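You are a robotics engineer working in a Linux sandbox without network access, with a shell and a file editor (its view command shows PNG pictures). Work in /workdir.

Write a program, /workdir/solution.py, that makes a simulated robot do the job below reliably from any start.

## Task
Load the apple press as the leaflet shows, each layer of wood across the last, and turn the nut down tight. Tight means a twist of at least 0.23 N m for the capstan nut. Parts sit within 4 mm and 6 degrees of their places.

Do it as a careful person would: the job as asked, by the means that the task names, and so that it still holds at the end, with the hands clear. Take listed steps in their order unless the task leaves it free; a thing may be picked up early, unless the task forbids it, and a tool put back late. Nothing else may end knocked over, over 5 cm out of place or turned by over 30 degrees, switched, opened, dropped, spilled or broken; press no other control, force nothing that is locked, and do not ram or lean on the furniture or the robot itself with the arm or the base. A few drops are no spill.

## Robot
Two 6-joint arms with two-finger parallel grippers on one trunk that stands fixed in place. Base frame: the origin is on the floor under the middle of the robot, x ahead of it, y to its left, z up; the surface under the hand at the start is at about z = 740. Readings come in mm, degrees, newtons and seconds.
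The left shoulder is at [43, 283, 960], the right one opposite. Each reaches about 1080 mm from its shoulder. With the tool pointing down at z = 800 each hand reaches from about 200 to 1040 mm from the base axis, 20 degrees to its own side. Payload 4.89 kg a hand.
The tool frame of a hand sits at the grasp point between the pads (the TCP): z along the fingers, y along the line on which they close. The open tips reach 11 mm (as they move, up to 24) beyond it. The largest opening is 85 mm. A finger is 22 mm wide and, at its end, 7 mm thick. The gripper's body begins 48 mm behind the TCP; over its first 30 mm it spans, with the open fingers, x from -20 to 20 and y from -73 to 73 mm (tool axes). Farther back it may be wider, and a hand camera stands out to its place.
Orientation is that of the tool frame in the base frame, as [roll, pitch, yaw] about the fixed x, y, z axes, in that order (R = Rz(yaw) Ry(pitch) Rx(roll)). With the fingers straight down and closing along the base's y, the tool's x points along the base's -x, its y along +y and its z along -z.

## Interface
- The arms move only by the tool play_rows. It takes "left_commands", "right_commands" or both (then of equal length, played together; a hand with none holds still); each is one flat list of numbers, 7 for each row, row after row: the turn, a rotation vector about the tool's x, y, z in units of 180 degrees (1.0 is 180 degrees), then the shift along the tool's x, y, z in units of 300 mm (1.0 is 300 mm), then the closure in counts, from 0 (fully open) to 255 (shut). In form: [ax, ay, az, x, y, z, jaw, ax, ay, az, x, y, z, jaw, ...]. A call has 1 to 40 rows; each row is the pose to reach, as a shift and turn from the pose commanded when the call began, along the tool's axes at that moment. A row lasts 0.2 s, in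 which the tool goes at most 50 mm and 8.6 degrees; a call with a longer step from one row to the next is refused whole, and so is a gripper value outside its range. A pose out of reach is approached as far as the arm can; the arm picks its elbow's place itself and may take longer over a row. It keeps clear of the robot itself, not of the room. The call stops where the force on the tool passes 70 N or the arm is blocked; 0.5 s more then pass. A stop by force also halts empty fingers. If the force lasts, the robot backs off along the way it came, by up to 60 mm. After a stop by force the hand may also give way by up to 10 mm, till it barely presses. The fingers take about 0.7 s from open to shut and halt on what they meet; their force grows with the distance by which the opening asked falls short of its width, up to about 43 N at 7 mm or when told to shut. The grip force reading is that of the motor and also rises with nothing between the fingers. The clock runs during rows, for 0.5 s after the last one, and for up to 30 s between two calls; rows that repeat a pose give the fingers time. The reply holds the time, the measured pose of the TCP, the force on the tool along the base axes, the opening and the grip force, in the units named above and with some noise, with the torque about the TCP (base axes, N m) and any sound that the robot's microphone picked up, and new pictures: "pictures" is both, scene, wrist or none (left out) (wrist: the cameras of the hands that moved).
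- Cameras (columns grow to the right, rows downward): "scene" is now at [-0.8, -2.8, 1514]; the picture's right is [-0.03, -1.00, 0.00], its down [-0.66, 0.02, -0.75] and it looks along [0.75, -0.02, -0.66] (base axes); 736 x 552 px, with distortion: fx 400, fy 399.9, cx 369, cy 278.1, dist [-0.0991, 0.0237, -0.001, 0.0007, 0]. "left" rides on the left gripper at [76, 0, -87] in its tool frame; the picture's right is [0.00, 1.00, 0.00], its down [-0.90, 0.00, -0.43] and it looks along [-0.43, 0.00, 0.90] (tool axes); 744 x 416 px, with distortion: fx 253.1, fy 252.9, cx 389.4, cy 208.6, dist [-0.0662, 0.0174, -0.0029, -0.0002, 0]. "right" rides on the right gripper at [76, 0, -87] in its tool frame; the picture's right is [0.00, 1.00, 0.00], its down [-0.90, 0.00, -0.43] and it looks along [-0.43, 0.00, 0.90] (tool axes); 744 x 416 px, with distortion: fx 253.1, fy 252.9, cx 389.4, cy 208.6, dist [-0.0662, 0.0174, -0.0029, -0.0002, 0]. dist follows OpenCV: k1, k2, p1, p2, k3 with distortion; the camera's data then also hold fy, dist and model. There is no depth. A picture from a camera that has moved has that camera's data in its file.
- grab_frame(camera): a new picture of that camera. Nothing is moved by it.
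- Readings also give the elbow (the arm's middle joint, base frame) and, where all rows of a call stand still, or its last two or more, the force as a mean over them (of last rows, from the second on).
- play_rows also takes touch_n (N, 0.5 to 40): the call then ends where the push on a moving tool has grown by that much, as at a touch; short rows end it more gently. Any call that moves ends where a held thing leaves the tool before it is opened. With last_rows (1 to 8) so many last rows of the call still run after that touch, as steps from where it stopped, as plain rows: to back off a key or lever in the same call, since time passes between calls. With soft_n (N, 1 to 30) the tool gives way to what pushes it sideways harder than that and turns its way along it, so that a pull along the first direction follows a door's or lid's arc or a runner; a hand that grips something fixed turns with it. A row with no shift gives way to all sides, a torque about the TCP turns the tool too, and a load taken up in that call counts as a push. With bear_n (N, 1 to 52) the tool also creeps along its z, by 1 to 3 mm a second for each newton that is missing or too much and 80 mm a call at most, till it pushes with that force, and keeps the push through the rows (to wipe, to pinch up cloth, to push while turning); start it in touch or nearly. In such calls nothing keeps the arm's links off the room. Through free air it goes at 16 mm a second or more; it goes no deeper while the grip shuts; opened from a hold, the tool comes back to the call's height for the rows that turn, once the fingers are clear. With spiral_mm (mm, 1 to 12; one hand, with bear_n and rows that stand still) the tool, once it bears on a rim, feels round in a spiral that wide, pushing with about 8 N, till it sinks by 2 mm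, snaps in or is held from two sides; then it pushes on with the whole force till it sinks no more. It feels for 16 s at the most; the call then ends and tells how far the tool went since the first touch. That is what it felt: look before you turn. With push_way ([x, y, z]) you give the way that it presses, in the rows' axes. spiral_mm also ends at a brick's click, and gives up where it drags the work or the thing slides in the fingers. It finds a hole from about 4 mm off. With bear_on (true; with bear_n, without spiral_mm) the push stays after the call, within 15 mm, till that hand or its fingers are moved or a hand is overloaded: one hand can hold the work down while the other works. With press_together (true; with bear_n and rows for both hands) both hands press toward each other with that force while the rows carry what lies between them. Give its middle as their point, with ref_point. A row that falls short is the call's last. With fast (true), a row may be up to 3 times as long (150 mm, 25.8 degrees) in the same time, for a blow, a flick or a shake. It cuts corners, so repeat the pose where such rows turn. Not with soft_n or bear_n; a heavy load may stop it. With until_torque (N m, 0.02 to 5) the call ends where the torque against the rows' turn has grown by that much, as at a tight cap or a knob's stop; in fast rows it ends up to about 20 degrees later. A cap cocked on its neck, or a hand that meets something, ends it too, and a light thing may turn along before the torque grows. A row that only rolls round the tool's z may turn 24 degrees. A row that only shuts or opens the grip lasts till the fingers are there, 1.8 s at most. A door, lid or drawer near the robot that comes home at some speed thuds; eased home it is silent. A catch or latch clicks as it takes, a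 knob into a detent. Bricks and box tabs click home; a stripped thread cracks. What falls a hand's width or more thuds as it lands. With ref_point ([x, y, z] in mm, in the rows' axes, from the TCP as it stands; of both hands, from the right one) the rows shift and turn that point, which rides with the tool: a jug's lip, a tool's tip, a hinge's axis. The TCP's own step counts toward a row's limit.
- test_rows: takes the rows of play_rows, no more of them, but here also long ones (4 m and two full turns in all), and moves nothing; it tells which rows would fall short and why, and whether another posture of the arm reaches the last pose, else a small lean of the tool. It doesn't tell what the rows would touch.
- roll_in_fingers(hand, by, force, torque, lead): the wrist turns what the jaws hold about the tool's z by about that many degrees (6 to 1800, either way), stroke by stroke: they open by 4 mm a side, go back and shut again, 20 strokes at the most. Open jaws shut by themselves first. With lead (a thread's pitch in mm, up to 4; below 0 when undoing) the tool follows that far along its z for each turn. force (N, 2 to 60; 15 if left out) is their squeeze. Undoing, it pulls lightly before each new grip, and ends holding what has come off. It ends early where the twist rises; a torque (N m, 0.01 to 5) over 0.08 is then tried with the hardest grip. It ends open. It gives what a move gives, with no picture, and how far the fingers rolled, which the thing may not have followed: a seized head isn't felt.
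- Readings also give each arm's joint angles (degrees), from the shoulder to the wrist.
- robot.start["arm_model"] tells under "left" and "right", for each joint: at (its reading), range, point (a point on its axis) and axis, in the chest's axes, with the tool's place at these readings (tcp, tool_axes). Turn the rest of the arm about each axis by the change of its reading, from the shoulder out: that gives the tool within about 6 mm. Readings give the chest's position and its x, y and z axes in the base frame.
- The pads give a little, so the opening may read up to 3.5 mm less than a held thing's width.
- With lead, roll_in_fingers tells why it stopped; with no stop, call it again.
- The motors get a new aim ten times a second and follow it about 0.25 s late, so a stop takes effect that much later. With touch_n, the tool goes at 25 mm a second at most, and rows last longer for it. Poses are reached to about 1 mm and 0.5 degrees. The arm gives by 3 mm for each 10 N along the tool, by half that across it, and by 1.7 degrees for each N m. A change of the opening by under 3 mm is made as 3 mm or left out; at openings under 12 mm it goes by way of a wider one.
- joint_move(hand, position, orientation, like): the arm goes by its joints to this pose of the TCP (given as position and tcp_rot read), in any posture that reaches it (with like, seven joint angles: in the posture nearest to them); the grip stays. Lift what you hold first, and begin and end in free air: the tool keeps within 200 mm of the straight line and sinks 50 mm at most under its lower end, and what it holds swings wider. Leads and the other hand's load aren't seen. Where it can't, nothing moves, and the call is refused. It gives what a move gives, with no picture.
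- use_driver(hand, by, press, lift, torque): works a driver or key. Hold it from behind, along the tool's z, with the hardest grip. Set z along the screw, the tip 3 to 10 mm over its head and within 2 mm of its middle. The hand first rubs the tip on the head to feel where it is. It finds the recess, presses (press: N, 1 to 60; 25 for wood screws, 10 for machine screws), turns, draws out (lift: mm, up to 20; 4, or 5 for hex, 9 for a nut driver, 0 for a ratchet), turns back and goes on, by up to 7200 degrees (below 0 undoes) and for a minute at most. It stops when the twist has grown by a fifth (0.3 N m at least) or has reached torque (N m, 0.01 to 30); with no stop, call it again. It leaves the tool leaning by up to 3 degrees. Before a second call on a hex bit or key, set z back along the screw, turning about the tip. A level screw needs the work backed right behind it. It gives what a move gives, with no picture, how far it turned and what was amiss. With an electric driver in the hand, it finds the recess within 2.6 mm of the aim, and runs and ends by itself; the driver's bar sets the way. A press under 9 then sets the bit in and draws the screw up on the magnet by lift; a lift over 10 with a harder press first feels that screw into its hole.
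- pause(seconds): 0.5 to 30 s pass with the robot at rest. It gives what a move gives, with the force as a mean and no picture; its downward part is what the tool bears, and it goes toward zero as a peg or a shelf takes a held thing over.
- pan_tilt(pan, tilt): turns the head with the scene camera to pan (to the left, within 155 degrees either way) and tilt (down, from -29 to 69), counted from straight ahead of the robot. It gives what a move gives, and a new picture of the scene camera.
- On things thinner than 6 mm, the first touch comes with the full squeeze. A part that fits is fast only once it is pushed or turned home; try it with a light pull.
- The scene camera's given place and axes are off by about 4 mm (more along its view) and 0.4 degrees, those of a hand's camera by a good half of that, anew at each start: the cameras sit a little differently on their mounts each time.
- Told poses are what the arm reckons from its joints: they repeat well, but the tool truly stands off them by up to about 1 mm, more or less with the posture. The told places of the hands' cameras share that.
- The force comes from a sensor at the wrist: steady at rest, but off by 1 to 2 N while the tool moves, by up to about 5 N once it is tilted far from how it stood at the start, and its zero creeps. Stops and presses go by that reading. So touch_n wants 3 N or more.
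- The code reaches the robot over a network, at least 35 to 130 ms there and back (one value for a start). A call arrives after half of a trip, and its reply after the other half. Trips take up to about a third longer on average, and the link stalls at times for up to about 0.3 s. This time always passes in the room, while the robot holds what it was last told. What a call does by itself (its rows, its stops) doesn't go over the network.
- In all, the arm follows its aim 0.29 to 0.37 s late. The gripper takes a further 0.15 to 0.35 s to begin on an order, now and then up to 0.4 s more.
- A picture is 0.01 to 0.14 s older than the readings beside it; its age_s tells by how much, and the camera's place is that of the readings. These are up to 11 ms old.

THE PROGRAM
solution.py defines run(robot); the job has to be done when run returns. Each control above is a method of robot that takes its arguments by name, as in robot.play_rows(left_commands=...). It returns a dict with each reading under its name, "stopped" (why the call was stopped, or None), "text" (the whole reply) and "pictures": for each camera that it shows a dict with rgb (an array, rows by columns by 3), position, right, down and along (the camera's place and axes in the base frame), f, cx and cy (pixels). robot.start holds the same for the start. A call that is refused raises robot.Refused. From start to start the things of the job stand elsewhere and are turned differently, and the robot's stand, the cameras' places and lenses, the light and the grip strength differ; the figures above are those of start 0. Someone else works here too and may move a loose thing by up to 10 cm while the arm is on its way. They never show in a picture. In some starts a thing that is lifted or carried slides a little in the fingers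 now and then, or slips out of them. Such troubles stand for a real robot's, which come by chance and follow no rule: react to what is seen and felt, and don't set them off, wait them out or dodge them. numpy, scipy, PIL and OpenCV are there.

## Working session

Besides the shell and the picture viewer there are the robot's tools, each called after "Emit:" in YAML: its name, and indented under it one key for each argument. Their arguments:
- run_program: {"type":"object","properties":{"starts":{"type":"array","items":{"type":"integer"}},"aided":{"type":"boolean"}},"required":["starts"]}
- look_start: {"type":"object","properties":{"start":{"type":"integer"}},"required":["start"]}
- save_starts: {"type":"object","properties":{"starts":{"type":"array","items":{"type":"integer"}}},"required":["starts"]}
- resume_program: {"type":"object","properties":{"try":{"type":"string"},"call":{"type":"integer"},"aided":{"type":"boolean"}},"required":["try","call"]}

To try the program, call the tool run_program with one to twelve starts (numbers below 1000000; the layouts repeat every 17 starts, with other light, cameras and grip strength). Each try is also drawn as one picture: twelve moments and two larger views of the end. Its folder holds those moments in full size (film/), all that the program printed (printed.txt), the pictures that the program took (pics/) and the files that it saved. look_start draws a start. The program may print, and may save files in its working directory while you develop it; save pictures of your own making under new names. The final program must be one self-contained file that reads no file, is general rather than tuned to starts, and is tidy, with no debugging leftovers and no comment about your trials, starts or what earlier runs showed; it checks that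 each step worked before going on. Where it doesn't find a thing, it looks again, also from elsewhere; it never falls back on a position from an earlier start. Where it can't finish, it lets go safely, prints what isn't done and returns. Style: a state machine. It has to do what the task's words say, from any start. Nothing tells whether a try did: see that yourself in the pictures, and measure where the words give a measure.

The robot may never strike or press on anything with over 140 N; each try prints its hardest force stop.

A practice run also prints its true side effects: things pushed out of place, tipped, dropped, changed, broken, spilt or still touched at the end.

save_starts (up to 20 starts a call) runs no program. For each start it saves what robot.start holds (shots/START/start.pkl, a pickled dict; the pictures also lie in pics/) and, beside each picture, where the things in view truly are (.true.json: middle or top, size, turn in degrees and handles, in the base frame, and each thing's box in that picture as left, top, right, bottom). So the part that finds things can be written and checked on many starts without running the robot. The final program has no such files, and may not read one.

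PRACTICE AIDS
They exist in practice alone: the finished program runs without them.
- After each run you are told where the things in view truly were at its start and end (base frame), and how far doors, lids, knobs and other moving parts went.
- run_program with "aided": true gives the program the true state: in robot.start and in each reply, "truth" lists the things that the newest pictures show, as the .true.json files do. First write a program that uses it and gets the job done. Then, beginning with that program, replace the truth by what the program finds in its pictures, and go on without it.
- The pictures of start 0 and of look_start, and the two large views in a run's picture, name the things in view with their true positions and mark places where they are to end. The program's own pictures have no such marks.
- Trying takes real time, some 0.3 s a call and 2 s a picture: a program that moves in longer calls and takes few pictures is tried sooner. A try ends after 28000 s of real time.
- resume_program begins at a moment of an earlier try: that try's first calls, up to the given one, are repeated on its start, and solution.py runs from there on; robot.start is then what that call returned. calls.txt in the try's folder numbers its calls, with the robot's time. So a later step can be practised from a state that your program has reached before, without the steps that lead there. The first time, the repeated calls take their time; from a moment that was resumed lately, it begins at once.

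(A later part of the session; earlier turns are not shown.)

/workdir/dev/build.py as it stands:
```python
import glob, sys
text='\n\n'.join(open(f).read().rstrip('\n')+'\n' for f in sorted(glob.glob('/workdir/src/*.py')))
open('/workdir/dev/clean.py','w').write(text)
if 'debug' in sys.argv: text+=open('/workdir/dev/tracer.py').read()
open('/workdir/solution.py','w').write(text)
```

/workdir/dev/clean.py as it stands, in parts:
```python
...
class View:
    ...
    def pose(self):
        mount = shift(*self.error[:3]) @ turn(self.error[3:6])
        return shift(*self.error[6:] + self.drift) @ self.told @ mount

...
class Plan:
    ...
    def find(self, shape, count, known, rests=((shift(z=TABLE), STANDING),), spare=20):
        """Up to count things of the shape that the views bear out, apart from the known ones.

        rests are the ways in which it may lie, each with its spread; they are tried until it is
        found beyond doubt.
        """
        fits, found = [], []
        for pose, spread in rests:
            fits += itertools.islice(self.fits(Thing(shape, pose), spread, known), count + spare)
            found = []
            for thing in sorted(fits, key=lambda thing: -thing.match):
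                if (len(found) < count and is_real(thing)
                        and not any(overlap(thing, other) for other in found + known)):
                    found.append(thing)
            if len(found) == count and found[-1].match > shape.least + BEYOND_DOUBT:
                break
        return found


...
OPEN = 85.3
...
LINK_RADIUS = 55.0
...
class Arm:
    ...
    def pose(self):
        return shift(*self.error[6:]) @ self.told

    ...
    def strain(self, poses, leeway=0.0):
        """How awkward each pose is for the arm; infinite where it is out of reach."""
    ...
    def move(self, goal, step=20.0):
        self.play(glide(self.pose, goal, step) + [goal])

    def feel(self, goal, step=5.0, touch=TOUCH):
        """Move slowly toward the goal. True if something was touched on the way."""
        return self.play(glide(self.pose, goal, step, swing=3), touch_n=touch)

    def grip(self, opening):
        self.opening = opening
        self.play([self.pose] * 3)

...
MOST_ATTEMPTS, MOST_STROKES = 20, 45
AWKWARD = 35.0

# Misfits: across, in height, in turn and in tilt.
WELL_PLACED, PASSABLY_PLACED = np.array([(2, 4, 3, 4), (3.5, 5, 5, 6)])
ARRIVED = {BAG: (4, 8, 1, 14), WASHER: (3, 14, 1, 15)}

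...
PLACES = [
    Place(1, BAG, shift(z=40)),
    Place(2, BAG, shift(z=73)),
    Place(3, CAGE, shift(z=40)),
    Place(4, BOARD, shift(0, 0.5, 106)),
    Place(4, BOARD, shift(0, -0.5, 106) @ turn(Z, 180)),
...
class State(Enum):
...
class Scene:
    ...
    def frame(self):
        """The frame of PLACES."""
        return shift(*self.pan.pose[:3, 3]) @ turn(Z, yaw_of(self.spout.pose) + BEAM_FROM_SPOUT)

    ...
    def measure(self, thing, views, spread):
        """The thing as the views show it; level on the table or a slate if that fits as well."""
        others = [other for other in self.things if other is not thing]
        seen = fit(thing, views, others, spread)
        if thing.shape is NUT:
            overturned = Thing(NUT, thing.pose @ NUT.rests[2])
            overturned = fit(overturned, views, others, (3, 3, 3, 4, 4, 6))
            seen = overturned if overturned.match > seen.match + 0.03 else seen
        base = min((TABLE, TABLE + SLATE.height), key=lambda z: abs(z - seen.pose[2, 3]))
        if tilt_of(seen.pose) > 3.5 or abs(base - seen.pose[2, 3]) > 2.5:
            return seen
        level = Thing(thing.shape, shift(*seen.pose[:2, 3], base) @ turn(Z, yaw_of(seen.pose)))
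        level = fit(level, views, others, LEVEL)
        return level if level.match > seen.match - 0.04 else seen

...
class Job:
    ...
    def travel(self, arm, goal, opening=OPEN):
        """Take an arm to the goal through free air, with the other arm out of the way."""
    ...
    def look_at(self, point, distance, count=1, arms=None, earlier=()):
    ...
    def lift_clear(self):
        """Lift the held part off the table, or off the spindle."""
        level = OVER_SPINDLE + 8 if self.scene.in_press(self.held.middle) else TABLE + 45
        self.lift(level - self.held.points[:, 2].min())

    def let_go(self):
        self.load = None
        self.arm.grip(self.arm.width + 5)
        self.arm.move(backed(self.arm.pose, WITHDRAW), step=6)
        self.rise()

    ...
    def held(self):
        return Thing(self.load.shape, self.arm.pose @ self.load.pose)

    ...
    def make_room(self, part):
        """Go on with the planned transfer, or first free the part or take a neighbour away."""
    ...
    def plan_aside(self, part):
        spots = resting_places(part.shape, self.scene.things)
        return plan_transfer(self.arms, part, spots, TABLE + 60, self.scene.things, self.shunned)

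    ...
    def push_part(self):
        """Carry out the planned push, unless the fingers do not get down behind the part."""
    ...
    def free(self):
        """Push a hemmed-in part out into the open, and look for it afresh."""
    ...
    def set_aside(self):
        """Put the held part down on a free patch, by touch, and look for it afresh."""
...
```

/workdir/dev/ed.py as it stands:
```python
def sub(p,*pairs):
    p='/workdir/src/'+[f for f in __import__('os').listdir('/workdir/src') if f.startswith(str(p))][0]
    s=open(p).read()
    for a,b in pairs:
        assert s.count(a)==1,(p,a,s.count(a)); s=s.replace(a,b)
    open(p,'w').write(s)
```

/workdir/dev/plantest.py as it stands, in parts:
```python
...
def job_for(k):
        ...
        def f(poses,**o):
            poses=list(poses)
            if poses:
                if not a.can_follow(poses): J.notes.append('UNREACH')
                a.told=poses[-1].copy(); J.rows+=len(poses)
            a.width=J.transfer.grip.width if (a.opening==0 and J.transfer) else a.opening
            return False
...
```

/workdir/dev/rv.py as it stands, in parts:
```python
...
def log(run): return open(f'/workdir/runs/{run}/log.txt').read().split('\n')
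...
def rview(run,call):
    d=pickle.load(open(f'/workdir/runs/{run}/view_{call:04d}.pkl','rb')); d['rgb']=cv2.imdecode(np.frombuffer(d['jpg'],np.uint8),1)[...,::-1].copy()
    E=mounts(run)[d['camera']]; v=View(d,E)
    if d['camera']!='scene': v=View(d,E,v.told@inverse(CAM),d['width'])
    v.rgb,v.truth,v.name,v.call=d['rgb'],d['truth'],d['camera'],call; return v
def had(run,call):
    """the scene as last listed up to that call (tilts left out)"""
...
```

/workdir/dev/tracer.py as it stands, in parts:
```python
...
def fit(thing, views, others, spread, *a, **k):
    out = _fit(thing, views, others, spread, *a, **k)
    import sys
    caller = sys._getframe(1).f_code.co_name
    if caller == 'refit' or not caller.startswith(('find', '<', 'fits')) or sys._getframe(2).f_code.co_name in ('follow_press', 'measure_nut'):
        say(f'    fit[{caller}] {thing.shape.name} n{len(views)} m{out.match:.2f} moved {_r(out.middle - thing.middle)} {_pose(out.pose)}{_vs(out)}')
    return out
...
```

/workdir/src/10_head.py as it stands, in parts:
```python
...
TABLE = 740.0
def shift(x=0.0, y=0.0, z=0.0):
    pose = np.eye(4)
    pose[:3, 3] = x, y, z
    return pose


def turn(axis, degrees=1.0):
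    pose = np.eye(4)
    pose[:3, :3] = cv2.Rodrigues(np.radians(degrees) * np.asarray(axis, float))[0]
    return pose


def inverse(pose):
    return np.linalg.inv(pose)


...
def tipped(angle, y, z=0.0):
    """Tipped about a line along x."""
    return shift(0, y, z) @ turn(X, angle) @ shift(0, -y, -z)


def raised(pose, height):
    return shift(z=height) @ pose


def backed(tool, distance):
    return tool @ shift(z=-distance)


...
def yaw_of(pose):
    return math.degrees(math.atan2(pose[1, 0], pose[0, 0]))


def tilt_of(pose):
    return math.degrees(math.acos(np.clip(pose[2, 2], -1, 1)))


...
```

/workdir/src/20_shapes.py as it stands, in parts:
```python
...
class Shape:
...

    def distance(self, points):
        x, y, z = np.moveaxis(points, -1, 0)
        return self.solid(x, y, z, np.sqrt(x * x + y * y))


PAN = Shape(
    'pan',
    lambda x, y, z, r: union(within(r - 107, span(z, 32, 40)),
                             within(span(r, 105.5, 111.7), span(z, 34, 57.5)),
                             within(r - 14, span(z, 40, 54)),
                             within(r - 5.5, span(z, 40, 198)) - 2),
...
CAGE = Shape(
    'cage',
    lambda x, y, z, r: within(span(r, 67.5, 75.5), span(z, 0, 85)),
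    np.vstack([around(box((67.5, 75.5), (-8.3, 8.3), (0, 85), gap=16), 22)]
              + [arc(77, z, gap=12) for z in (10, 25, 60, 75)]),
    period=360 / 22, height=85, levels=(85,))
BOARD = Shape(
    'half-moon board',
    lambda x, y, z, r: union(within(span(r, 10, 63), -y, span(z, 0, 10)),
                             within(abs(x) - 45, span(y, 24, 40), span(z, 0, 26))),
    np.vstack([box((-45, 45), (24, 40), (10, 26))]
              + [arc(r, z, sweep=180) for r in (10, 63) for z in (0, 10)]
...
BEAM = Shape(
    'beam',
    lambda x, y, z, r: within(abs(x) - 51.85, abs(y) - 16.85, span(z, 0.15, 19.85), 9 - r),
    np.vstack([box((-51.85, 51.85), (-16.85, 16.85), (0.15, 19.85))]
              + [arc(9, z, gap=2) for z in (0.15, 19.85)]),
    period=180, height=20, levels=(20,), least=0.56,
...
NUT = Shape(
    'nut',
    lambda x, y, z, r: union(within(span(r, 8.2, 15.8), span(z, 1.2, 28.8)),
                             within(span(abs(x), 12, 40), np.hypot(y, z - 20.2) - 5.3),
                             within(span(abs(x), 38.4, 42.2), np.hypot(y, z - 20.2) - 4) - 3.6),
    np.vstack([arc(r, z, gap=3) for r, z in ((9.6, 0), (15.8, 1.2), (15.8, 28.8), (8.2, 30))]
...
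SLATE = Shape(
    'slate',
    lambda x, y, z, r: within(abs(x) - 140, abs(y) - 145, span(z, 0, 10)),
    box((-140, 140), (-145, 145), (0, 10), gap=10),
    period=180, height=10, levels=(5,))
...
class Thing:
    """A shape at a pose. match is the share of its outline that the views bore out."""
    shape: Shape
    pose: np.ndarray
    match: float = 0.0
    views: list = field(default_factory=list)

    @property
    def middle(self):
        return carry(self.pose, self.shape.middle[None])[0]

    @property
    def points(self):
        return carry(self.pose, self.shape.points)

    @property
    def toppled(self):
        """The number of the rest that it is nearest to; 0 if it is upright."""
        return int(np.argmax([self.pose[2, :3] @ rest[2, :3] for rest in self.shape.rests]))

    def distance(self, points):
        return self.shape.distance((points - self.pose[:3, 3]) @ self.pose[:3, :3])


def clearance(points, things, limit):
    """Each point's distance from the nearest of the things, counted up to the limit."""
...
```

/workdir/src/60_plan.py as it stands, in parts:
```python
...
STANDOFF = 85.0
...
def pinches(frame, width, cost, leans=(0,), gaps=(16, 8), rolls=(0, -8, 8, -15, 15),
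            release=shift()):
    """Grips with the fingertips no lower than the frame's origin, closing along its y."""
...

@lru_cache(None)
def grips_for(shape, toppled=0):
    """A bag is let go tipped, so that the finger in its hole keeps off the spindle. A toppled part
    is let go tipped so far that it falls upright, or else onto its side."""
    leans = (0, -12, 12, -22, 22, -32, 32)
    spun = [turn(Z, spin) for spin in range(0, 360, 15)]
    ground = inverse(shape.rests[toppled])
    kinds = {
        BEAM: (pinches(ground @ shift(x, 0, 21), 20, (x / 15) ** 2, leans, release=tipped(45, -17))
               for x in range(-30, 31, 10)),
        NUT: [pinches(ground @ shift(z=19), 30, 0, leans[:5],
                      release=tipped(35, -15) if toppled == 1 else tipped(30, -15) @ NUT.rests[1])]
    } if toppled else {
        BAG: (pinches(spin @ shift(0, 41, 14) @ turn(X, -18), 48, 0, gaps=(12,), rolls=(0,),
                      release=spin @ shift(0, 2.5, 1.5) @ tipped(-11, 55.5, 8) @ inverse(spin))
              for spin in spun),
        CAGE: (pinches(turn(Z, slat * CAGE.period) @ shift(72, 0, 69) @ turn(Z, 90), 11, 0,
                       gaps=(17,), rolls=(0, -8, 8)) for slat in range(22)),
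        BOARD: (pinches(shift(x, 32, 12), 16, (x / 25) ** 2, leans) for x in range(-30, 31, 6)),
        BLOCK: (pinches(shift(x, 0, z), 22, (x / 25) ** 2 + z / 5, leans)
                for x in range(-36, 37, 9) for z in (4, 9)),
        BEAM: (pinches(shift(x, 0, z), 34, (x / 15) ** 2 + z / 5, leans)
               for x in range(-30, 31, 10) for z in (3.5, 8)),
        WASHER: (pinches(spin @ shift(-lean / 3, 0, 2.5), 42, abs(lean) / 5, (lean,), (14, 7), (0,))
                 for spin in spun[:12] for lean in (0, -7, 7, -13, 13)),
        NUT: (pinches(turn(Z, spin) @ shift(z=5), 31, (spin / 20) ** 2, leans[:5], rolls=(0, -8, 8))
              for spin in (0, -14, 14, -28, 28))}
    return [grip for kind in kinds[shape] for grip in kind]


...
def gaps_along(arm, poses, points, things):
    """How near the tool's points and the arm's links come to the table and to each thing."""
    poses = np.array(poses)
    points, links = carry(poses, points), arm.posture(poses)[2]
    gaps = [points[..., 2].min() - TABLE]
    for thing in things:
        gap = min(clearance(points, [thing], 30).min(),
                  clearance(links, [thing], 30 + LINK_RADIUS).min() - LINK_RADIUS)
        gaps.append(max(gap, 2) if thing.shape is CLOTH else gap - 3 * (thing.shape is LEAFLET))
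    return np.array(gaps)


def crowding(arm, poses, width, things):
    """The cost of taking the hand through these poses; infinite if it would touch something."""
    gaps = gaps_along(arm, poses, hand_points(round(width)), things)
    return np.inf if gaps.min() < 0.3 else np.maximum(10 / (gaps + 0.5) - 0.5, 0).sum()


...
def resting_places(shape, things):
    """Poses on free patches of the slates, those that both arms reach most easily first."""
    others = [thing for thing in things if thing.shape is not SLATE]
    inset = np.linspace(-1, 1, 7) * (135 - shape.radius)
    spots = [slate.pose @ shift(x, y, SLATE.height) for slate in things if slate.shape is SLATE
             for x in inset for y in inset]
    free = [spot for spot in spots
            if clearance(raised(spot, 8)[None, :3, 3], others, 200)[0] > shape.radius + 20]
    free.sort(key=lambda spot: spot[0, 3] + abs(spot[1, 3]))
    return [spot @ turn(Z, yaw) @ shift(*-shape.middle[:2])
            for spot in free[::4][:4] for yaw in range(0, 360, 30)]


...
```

```bash
cd /workdir && PYTHONPATH=dev python3 - <<'E'
from ed import sub
sub(20,('''    def distance(self, points):
        return self.shape.distance((points''','''    @property
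    def merit(self):
        """The match, less a margin for an overturned board: an upright one has its outline too."""
        return self.match - 0.1 * (self.shape is BOARD and self.toppled > 0)

    def distance(self, points):
        return self.shape.distance((points'''))
sub(40,("for thing in sorted(fits, key=lambda thing: -thing.match):","for thing in sorted(fits, key=lambda thing: -thing.merit):"))
sub(60,('''    is let go tipped so far that it falls upright, or else onto its side."""''','''    is let go tipped so far that it falls upright, or else into a rest from which it can be."""'''),
('''    kinds = {
        BEAM: (pinches(ground''','''    kinds = {
        BOARD: board_rightings(toppled, leans),
        BEAM: (pinches(ground'''),
('''@lru_cache(None)
def grips_for(''','''def board_rightings(toppled, leans):
    """An overturned board is taken across and left aslant, and from there by its raised rim."""
    flat, aslant = BOARD.rests[1:]
    for x in (-16, 16):
        if toppled == 1:
            yield pinches(inverse(flat) @ shift(x, 31, 17), 62, 0, leans[:3], (18, 10), (0,),
                          tipped(25, 24) @ flat)
        else:
            yield pinches(inverse(aslant) @ shift(x, 18, 2), 57, 25, (0,), (18, 10), (0,), aslant)
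    if toppled == 2:
        yield pinches(shift(0, 46, 5) @ turn(X, -90), 10, 0, leans, release=tipped(45, 0))


@lru_cache(None)
def grips_for('''),
('''    gaps = [points[..., 2].min() - TABLE]
''','''    gaps = [min(points[..., 2].min(), links[..., 2].min() - LINK_RADIUS) - TABLE]
'''),
('''    return [spot @ turn(Z, yaw) @ shift(*-shape.middle[:2])
            for spot in free[::4][:4] for yaw in range(0, 360, 30)]''','''    yaws = (60, 90, 120) if shape is BOARD else range(0, 360, 30)  # a board's rim faces the robot
    return [shift(*spot[:3, 3]) @ turn(Z, yaw) @ shift(*-shape.middle[:2])
            for spot in free[::4][:4] for yaw in yaws]'''))
sub(70,('''        if thing.shape is NUT:
            overturned = Thing(NUT, thing.pose @ NUT.rests[2])
            overturned = fit(overturned, views, others, (3, 3, 3, 4, 4, 6))
            seen = overturned if overturned.match > seen.match + 0.03 else seen
''','''        if thing.shape in OVERTURNED:
            overturned = Thing(thing.shape, thing.pose @ OVERTURNED[thing.shape])
            overturned = fit(overturned, views, others, (3, 3, 3, 4, 4, 6))
            seen = overturned if overturned.merit > seen.merit + 0.03 else seen
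'''),
('''ARRIVED = {''','''ARRIVED = {'''),
('''AWKWARD = 35.0
''','''AWKWARD = 35.0
OVERTURNED = {NUT: NUT.rests[2], BOARD: shift(z=10) @ turn(Y, 180)}  # poses that look much alike
'''))
E
python3 dev/build.py debug; cat w/res_flip2.py; sed -n 120,175p dev/tracer.py
cat > w/t26.py <<'E'
"""flip test of boards in close views (approach / check)"""
import sys; sys.path.insert(0,'/workdir/dev')
from rv import *
for run in sys.argv[1:]:
    L=log(run); call=0; state=''
    for l in L:
        m=re.match(r'\s+#(\d+)',l)
        if m: call=int(m.group(1))
        if l.startswith('=='): state=l.split()[1]
        m=re.match(r'    fit\[measure\] half-moon board n1 m([\d.]+) moved \[.*?\] (\[.*?\]) yaw ([-\d.]+) tilt 0.0',l)
        if m:
            v=rview(run,call); th=Thing(BOARD,shift(*eval(m.group(2)))@turn(Z,float(m.group(3))))
            others=[t for t in had(run,call) if t.shape in (PAN,SLATE)]
            if state=='CHECK':
                p=others[0].pose[:3,3]; others+=[Thing(CAGE,shift(*p)@shift(z=40))]
            a=fit(th,[v],others,(2.5,2.5,1.5,2,2,3)); b=fit(Thing(BOARD,th.pose@OVERTURNED[BOARD]),[v],others,(3,3,3,4,4,6))
            print(run,call,state,f'{a.match:.2f} {b.match:.2f} diff {b.match-a.match:.2f}')
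E
export OMP_NUM_THREADS=1 OPENBLAS_NUM_THREADS=1
python3 w/t26.py 020_start40 020_start42 020_start44 020_start47 020_start49 019_start35 019_start36 019_start37 019_start39 019_start41 023_start45 023_start50 2>&1 | sort -k7 -n | awk '{print}' | tail -14
```

```text
def _from_log(robot, run, first, last, stacked):
    import re
    job = _S['job'] = Job(robot); L = open(f'/workdir/runs/{run}/log.txt').read().split('\n')
    m = eval([l for l in L if 'mounts' in l][0].split('mounts')[1])
    for arm, e in zip(job.arms, m): arm.error[:] = e
    things = []
    for l in L[first - 1:last]:
        m = re.match(r'   have (.*) m([\d.]+) (\[.*?\]) yaw ([-\d.]+) tilt ([\d.]+)', l)
        things.append(Thing(_SHAPES[m.group(1)], shift(*eval(m.group(3))) @ turn(Z, float(m.group(4))), float(m.group(2))))
    sc = job.scene; sc.pan, sc.spout = things[:2]
    sc.stack = dict(zip(PLACES, things[2:2 + stacked]))
    sc.loose = things[2 + stacked:12]; sc.fixtures = things[12:]
    job.most_stacked = stacked
    return job
def _resume(robot):
    job = _from_log(robot, '017_start32', 1291, 1307, 9); _S['calls'] = 511
    job.arm = job.arms[1]
    job.state = State.CHOOSE; job.run()
            say('** SETBACK', e); raise
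        if state.name in ('SURVEY', 'SEARCH'):
            say('   mounts', [_r(a.error, 2) for a in self.arms])
            for t in self.scene.things: say(f'   have {t.shape.name} m{t.match:.2f} {_pose(t.pose)}{_vs(t)}')
        if state.name == 'CHOOSE' and out is State.APPROACH:
            t = self.transfer
            say(f'   plan {t.thing.shape.name} {t.arm.side} cost {t.cost:.1f} place {self.place and PLACES.index(self.place)} grip at {_r(t.grip.pose[:3, 3])} lean {180 - tilt_of(t.grip.pose):.0f} askew {t.grip.askew} open {t.grip.opening}')
        if state.name == 'CHOOSE' and out in (State.FREE, State.CENTRE):
            say(f'   push {self.push.thing.shape.name} {self.push.arm.side} cost {self.push.cost:.1f} {_r(self.push.start[:3, 3])} -> {_r(self.push.end[:3, 3])} lean {180 - tilt_of(self.push.start):.0f}')
        if _time.process_time() - c0 > 3: say(f'   cpu {_time.process_time() - c0:.0f} s')
        return out
    setattr(Job, state.name.lower(), method)
for _state in State:
    if _state is not State.DONE: _wrap(_state)
def run(robot):
    robot = _Robot(robot)
    try:
        if robot.start.get('t', 0) > 0:
            path = open('/workdir/dev/resume.txt').read().strip()
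            robot.start = dict(_pickle.load(open('/workdir/shots/0/start.pkl', 'rb')), **robot.start)
            if path.endswith('.py'):
                exec(open(path).read(), globals()); return _resume(robot)
            fields, state = _restore(path, robot)
            _S['calls'] = int(_os.path.basename(path).split('_')[1])
            job = _S['job'] = Job(robot); vars(job).update(fields); job.state = state
            job.run()
        else:
            _S['job'] = Job(robot); _S['job'].run()
    except Exception:
        say(_tb.format_exc()); raise
020_start40 142 APPROACH 0.71 0.71 diff -0.00
023_start45 111 APPROACH 0.68 0.68 diff 0.00
023_start45 134 APPROACH 0.72 0.73 diff 0.00
020_start44 131 APPROACH 0.69 0.71 diff 0.01
020_start47 107 APPROACH 0.74 0.75 diff 0.01
019_start35 148 APPROACH 0.63 0.65 diff 0.02
019_start39 117 APPROACH 0.66 0.68 diff 0.02
019_start39 140 APPROACH 0.69 0.75 diff 0.05
```

```bash
cd /workdir && sed -i "s/yaw (\[-\\\\d.\]+) tilt 0.0',l)/yaw ([-\\\\d.]+) tilt [012]\\\\.',l)/" w/t26.py && grep -n "tilt" w/t26.py; export OMP_NUM_THREADS=1 OPENBLAS_NUM_THREADS=1
python3 w/t26.py 020_start40 020_start42 020_start44 020_start47 020_start49 019_start35 019_start36 019_start37 019_start39 019_start41 023_start45 023_start50 2>&1 | sort -k7 -n > w/o1.txt; wc -l w/o1.txt; head -4 w/o1.txt; tail -10 w/o1.txt
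```

```text
10:        m=re.match(r'    fit\[measure\] half-moon board n1 m([\d.]+) moved \[.*?\] (\[.*?\]) yaw ([-\d.]+) tilt [012]\.',l)
65 w/o1.txt
020_start47 133 APPROACH 0.73 0.57 diff -0.16
023_start50 173 APPROACH 0.76 0.72 diff -0.04
019_start37 109 APPROACH 0.68 0.64 diff -0.03
023_start50 173 APPROACH 0.75 0.72 diff -0.03
020_start47 174 CHECK 0.81 0.86 diff 0.06
019_start37 129 CHECK 0.76 0.83 diff 0.07
019_start39 137 CHECK 0.77 0.84 diff 0.07
019_start35 168 CHECK 0.72 0.80 diff 0.08
019_start35 146 CHECK 0.72 0.80 diff 0.09
020_start40 201 CHECK 0.74 0.83 diff 0.09
020_start49 137 CHECK 0.71 0.81 diff 0.10
020_start42 136 CHECK 0.74 0.85 diff 0.11
023_start45 131 CHECK 0.72 0.84 diff 0.12
019_start36 149 CHECK 0.73 0.86 diff 0.14
```

```bash
cd /workdir && PYTHONPATH=dev python3 - <<'E'
from ed import sub
sub(70,('''            seen = overturned if overturned.merit > seen.merit + 0.03 else seen
''','''            depth = max(TABLE - overturned.points[:, 2].min(),
                        -clearance(overturned.points, others, 0).min())
            seen = overturned if overturned.merit > seen.merit + 0.03 and depth < 4 else seen
'''))
E
python3 dev/build.py debug; cat dev/plantest.py; cat > w/t27.py <<'E'
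"""overturned boards at random places: chain of plans"""
import sys,time,io,contextlib; sys.path.insert(0,'/workdir/dev')
from plantest import *
from collections import Counter
C=Counter()
for k in map(int,sys.argv[1:]):
    rnd=np.random.default_rng(k)
    for idx,rest in ((3,1),(4,2),(3,2),(4,1)):
        J=job_for(k); s=J.scene
        for pl in PLACES[:idx]:
            s.loose.remove([t for t in s.loose if t.shape is pl.shape][0]); s.stack[pl]=Thing(pl.shape,s.frame@pl.pose)
        t=[t for t in s.loose if t.shape is BOARD][0]; others=[o for o in s.things if o is not t]; p0=t.pose.copy()
        for _ in range(200):
            d=rnd.uniform(-1,1,2)*130
            P=shift(*p0[:2,3]+d,740)@turn(Z,rnd.uniform(0,360))@BOARD.rests[rest]
            if clearance(Thing(BOARD,raised(P,5)).points,[o for o in others if o.shape is SLATE],0).min()<0: P=raised(P,10)
            g=clearance(Thing(BOARD,P).points,[o for o in others if o.shape is not SLATE],30).min()
            if 0<g and np.hypot(*(Thing(BOARD,P).points-s.pan.middle).T[:2]).min()>109: break
        t.pose=P; t0=time.time(); trail=[]
        try:
            with contextlib.redirect_stdout(io.StringIO()):
                for _ in range(5):
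                    J.transfer=J.plan_aside(t); st=J.make_room(t)
                    if st is State.FREE: trail.append('push'); J.push_part(); continue
                    T=J.transfer; arm=T.arm
                    trail.append(f'{T.thing.shape.name[:4]}{T.thing.toppled}:{arm.side[0]} c{T.cost:.0f} w{T.grip.width}')
                    if T.thing is not t: break
                    tool=t.pose@T.grip.pose
                    hover=backed(tool,STANDOFF)
                    if np.isfinite(arm.strain(hover)) and crowding(arm,[hover],OPEN,s.things)<1: J.travel(arm,hover)
                    else: trail.append('lookout'); J.look_at(t.middle,220,arms=[arm])
                    J.travel(arm,backed(tool,45),T.grip.opening); arm.grip(T.grip.opening); arm.feel(tool); arm.grip(T.grip.width)
                    s.loose.remove(t); J.load=Thing(BOARD,inverse(arm.pose)@t.pose); J.lift_clear()
                    J.put_down=lambda: (arm.move(raised(arm.pose,750-J.held.points[:,2].min())),setattr(J,'final',J.held),J.let_go())
                    J.set_aside(); s.loose.pop(); f=J.final
                    if T.grip.width==10: trail.append('UPRIGHT'); break
                    t=Thing(BOARD,f.pose if f.toppled==2 and tilt_of(f.pose)<150 else f.pose@inverse(tipped(25,24)@BOARD.rests[1])@BOARD.rests[2]); s.loose.append(t)
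        except Setback as e: trail.append('SETBACK '+str(e))
        C[trail[-1][:7]]+=1
        print(k,P[:3,3].round(),round(yaw_of(P)),trail,J.notes,round(time.time()-t0),flush=True)
print(C)
E
export OMP_NUM_THREADS=1 OPENBLAS_NUM_THREADS=1; python3 w/t27.py 0 1 2 3 4 5 6 7 8 > w/o1.txt 2>&1 & python3 w/t27.py 9 10 11 12 13 14 15 16; wait; cat w/o1.txt
```

```text
import sys,time,io,contextlib; sys.path.insert(0,'/workdir/dev')
from data import *
SPINDLE=Shape('s',lambda x,y,z,r:within(r-7.5,span(z,40,200)),PAN.edges,0,200)
def job_for(k):
    r=FakeRobot(k); J=Job(r); W=world(k); s=J.scene
    s.pan=W[0]; s.spout=[t for t in W if t.shape is SPOUT][0]
    s.loose=[t for t in W if t.shape in SEARCH_ORDER]; s.fixtures=[t for t in W if t.shape in(SLATE,RAILS,LEAFLET,CLOTH)]
    for a in J.arms: a.told=a.home.copy()
    def play(a):
        def f(poses,**o):
            poses=list(poses)
            if poses:
                if not a.can_follow(poses): J.notes.append('UNREACH')
                a.told=poses[-1].copy(); J.rows+=len(poses)
            a.width=J.transfer.grip.width if (a.opening==0 and J.transfer) else a.opening
            return False
        return f
    for a in J.arms: a.play=play(a); a.look=lambda:None
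    J.notes=[]; J.rows=0
    return J
if __name__=='__main__':
  for k in map(int,sys.argv[1:]):
    J=job_for(k); s=J.scene; out=J.notes; t0=time.time()
    try:
      with contextlib.redirect_stdout(io.StringIO()):
        while J.choose() is State.APPROACH:
            p=J.transfer; g=p.grip; sh=p.thing.shape; arm=p.arm
            out.append('%s%s:%s%.0f(%.0f,%.0f%s)'%('VIA' if J.place is None else '',sh.name[:4],p.arm.side[0],p.cost,180-tilt_of(g.pose),g.opening-g.width,',a%d'%g.askew if g.askew else ''))
            hover=backed(p.thing.pose@g.pose,STANDOFF)
            if np.isfinite(arm.strain(hover)) and crowding(arm,[hover],OPEN,s.things)<1: J.travel(arm,hover)
            else: J.look_at(p.thing.middle,220,arms=[arm])
            J.feel_for_ground=lambda *a:None
            J.grasp()
            if J.place is None:
                J.put_down=lambda:(J.arm.move(raised(J.arm.pose,-50)),J.let_go())
                J.set_aside(); continue
            hv=J.hover()
            J.travel(arm,shift(*(J.load.shape.radius+30)*arm.homeward(hv))@hv)
            arm.move(hv); arm.move(J.aim()); gp=min(clearance(carry(np.array([raised(arm.pose,h) for h in range(0,130,8)]+[backed(arm.pose,b) for b in (10,20,32)]),hand_points(round(g.width+5))[None][0]),[Thing(SPINDLE,s.pan.pose)],30).min(),30); out[-1]+='g%.0f'%gp; J.release(); s.strays[0].pose=s.strays[0].pose@inverse(g.release)
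            J.look_at(s.pan.middle+60*Z,230,arms=[arm])
        n=0; tot=0
        while tot<2160 and n<40:
            nut=J.nut
            arm,g,an=plan_stroke(J.arms,nut,s.things,335)
            J.travel(arm,backed(nut.pose@g.pose,WITHDRAW+4),g.opening); arm.move(nut.pose@g.pose); arm.grip(0)
            J.turn_nut(an); J.let_go(); tot+=an; n+=1
        out.append('strokes %d'%n)
        J.tight=True; J.finish()
    except Setback as e: out.append('SETBACK '+str(e))
    print(k,' '.join(out),'rows',J.rows,round(time.time()-t0),flush=True)
9 [1036.  -22.  766.] 37 ['push', 'SETBACK no way is found to take the half-moon board'] [] 0
9 [690. 292. 758.] 150 ['half2:l c1 w10', 'UPRIGHT'] [] 0
9 [1035.  132.  748.] -170 ['half2:l c3 w10', 'UPRIGHT'] [] 0
9 [607. 241. 776.] -157 ['half1:l c4 w62', 'half2:l c1 w10', 'UPRIGHT'] [] 2
10 [ 741. -262.  776.] 118 ['half1:l c11 w62', 'half1:l c10 w62', 'push', 'push', 'push'] [] 2
10 [ 844. -334.  758.] -131 ['half2:r c1 w10', 'UPRIGHT'] [] 0
10 [676. -88. 758.] -27 ['half2:r c1 w10', 'UPRIGHT'] [] 0
10 [1046. -246.  766.] -58 ['push', 'push', 'push', 'SETBACK no way is found to take the half-moon board'] [] 1
11 [439. 291. 766.] 37 ['half1:l c4 w62', 'half2:l c2 w10', 'lookout', 'UPRIGHT'] [] 2
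11 [843. 105. 758.] 4 ['half2:r c3 w10', 'UPRIGHT'] [] 0
11 [586. 226. 758.] -130 ['half2:l c3 w10', 'UPRIGHT'] [] 0
11 [887. 173. 766.] 4 ['half1:l c4 w62', 'half2:l c1 w10', 'lookout', 'UPRIGHT'] [] 1
12 [792. 267. 776.] -112 ['half1:l c5 w62', 'half2:l c1 w10', 'UPRIGHT'] [] 1
12 [584. 242. 748.] -97 ['half2:l c3 w10', 'SETBACK no free way for the left arm'] [] 0
12 [895.  42. 758.] 143 ['half2:l c4 w10', 'UPRIGHT'] [] 0
12 [750. 153. 776.] 15 ['half1:l c4 w62', 'half2:l c1 w10', 'UPRIGHT'] [] 1
13 [801. 424. 776.] 112 ['half1:l c4 w62', 'half2:l c1 w10', 'UPRIGHT'] [] 2
13 [892.  83. 758.] 161 ['half2:l c2 w10', 'UPRIGHT'] [] 0
13 [730. 193. 758.] 148 ['half2:l c1 w10', 'UPRIGHT'] [] 0
13 [1083.  147.  766.] 113 ['SETBACK no way is found to take the half-moon board'] [] 0
14 [892. 211. 766.] 73 ['half1:l c6 w62', 'half2:l c1 w10', 'UPRIGHT'] [] 2
14 [648. 419. 758.] 17 ['half2:l c1 w10', 'UPRIGHT'] [] 0
14 [877. 314. 758.] -12 ['half2:l c13 w10', 'lookout', 'UPRIGHT'] [] 0
14 [576. 436. 766.] -157 ['half1:l c4 w62', 'half2:l c1 w10', 'UPRIGHT'] [] 1
15 [754. 415. 776.] -56 ['half1:l c4 w62', 'push', 'half2:l c1 w10', 'UPRIGHT'] [] 1
15 [814. 155. 758.] -127 ['half2:l c1 w10', 'UPRIGHT'] [] 0
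15 [764. 303. 758.] -15 ['push', 'push', 'half2:l c1 w10', 'UPRIGHT'] [] 1
15 [1048.  216.  766.] 124 ['push', 'push', 'SETBACK no way is found to take the half-moon board'] [] 1
16 [673. 263. 776.] -146 ['half1:l c4 w62', 'half2:l c1 w10', 'UPRIGHT'] [] 1
16 [868. 156. 758.] -172 ['half2:l c1 w10', 'UPRIGHT'] [] 0
16 [755. 363. 748.] -164 ['half2:l c1 w10', 'UPRIGHT'] [] 0
16 [985.  52. 766.] 70 ['push', 'push', 'SETBACK no way is found to take the half-moon board'] [] 1
Counter({'UPRIGHT': 25, 'SETBACK': 6, 'push': 1})
0 [850. 173. 776.] -165 ['half1:l c4 w62', 'half2:l c1 w10', 'UPRIGHT'] [] 2
0 [423. 452. 748.] 149 ['half2:l c1 w10', 'UPRIGHT'] [] 0
0 [839. 302. 758.] 16 ['half2:l c4 w10', 'lookout', 'UPRIGHT'] [] 0
0 [667. 462. 766.] -179 ['half1:l c4 w62', 'half2:l c1 w10', 'UPRIGHT'] [] 2
1 [649. 498. 766.] -128 ['half1:l c4 w62', 'half2:l c1 w10', 'UPRIGHT'] [] 2
1 [1068.  202.  748.] -28 ['half2:l c24 w10', 'UPRIGHT'] [] 0
1 [728. 367. 758.] 18 ['half2:l c1 w10', 'UPRIGHT'] [] 0
1 [824. 307. 776.] 14 ['half1:l c4 w62', 'half2:l c1 w10', 'UPRIGHT'] [] 1
2 [523. 128. 766.] 113 ['half1:l c5 w62', 'half2:l c1 w10', 'UPRIGHT'] [] 2
2 [690.  78. 758.] 82 ['half2:r c19 w10', 'lookout', 'UPRIGHT'] [] 1
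2 [515.  66. 748.] -81 ['half2:l c1 w10', 'UPRIGHT'] [] 0
2 [847.  66. 776.] -126 ['half1:l c4 w62', 'half2:l c1 w10', 'UPRIGHT'] [] 2
3 [505. 202. 766.] 108 ['half1:l c4 w62', 'half2:l c1 w10', 'UPRIGHT'] [] 2
3 [960.  68. 758.] -24 ['half2:r c17 w10', 'lookout', 'SETBACK no free way for the right arm'] [] 1
3 [597. 183. 758.] 84 ['half2:l c3 w10', 'lookout', 'UPRIGHT'] [] 0
3 [834. 136. 776.] 6 ['half1:l c4 w62', 'half2:l c1 w10', 'UPRIGHT'] [] 1
4 [621. 336. 776.] 171 ['half1:l c4 w62', 'half2:r c5 w10', 'UPRIGHT'] [] 1
4 [634. 167. 758.] -44 ['half2:l c2 w10', 'UPRIGHT'] [] 0
4 [577. 241. 758.] 134 ['half2:l c1 w10', 'UPRIGHT'] ['UNREACH', 'UNREACH'] 0
4 [747. 236. 776.] -8 ['half1:l c4 w62', 'half2:r c5 w10', 'UPRIGHT'] [] 1
5 [705. 377. 776.] 6 ['half1:l c4 w62', 'push', 'half2:l c1 w10', 'UPRIGHT'] [] 1
5 [997. 190. 748.] -96 ['half2:l c2 w10', 'UPRIGHT'] [] 0
5 [602. 412. 748.] 143 ['half2:l c1 w10', 'UPRIGHT'] [] 0
5 [946. 123. 776.] -3 ['half1:l c5 w62', 'half2:l c33 w57', 'half2:l c12 w10', 'UPRIGHT'] [] 3
6 [992.  96. 766.] -47 ['SETBACK no way is found to take the half-moon board'] [] 0
6 [692. 486. 748.] 48 ['half2:l c2 w10', 'lookout', 'UPRIGHT'] [] 0
6 [845. 257. 758.] 118 ['half2:l c33 w57', 'half2:l c1 w10', 'UPRIGHT'] [] 1
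6 [806. 235. 776.] -105 ['half1:l c9 w62', 'half2:l c1 w10', 'UPRIGHT'] [] 0
7 [871. 226. 766.] 99 ['half1:l c5 w62', 'half2:l c1 w10', 'UPRIGHT'] [] 1
7 [522. 220. 748.] 134 ['half2:l c2 w10', 'UPRIGHT'] [] 0
7 [700. 204. 758.] 107 ['half2:r c40 w57', 'lookout', 'half2:l c1 w10', 'UPRIGHT'] [] 1
7 [593. 228. 766.] -80 ['half1:l c5 w62', 'half2:l c1 w10', 'UPRIGHT'] [] 1
8 [906. 371. 776.] -65 ['half1:l c4 w62', 'half2:l c1 w10', 'UPRIGHT'] [] 2
8 [734. 385. 758.] -39 ['half2:l c1 w10', 'UPRIGHT'] [] 0
8 [941. 203. 758.] -141 ['half2:l c1 w10', 'UPRIGHT'] [] 0
8 [647. 213. 766.] -87 ['half1:l c5 w62', 'half2:l c1 w10', 'UPRIGHT'] [] 1
Counter({'UPRIGHT': 34, 'SETBACK': 2})
```

```bash
cd /workdir && PYTHONPATH=dev python3 - <<'E'
from ed import sub
sub(60,("62, 0, leans[:3], (18, 10), (0,),","62, 0, leans, (18, 10), (0,),"))
E
python3 dev/build.py debug; echo /workdir/runs/023_start45/state_0143_SEARCH.pkl > dev/resume.txt; echo noscrew > dev/mode.txt; sed -n 140,146p runs/023_start45/calls.txt | cut -c1-150
```

```text
140 314.5 s play_rows
141 315.8 s play_rows
142 317.6 s play_rows
143 319.7 s play_rows
144 321.7 s play_rows
145 321.8 s grab_frame
146 325.8 s play_rows
```

Emit:
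resume_program:
  try: "023_start45"
  call: 143
  aided: true

```text
start 45: the program ran to its end; ended at 829 s after 241 calls; force stops 0; side effects: none; picture: runs/024_start45/film.png
truly, at the start (base frame, mm): apple press pan middle [651.0, -75.0, 840.0], turned 85.0 degrees; slatted cage middle [766.0, 316.0, 792.0], turned -83.0 degrees; pomace bag middle [603.0, 138.0, 766.0], turned -90.0 degrees; pomace bag middle [745.0, -469.0, 766.0], turned 63.0 degrees; half-moon board middle [567.0, 295.0, 763.0], turned -81.0 degrees; press block middle [767.0, -254.0, 761.0], turned -93.0 degrees; half-moon board middle [814.0, 98.0, 763.0], turned -175.0 degrees; press block middle [765.0, -314.0, 761.0], turned -93.0 degrees; cross beam middle [661.0, -289.0, 760.0], turned -93.0 degrees; iron washer middle [588.0, -475.0, 753.0], turned 109.0 degrees; capstan nut middle [583.0, -346.0, 765.0], turned 122.0 degrees; cage board middle [680.0, 210.0, 745.0], turned -90.0 degrees; block board middle [683.0, -360.0, 749.0], turned -93.0 degrees
truly, at the end (base frame, mm): apple press pan middle [651.0, -75.0, 840.0], turned 85.0 degrees; slatted cage middle [651.0, -75.0, 822.0], turned -62.0 degrees; pomace bag middle [651.0, -74.0, 829.0], turned -157.0 degrees; pomace bag middle [652.0, -77.0, 796.0], turned 85.0 degrees; half-moon board middle [683.0, -77.0, 859.0], turned -95.0 degrees; press block middle [648.0, -104.0, 883.0], turned -95.0 degrees; half-moon board middle [620.0, -72.0, 859.0], turned 85.0 degrees; press block middle [654.0, -45.0, 883.0], turned -95.0 degrees; cross beam middle [650.0, -74.0, 904.0], turned -95.0 degrees; iron washer middle [651.0, -75.0, 917.0], turned 114.0 degrees; capstan nut middle [651.0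, -75.0, 948.0], turned -75.0 degrees
approach: the half-moon board is not where it was
approach: no free way for the left arm
approach: the half-moon board is not where it was
approach: no free way for the left arm
approach: the half-moon board is not where it was
The half-moon board is in its place.
The block is in its place.
The block is in its place.
The beam is in its place.
The washer is in its place.
The nut is in its place.
Not done: tightening the nut.
```

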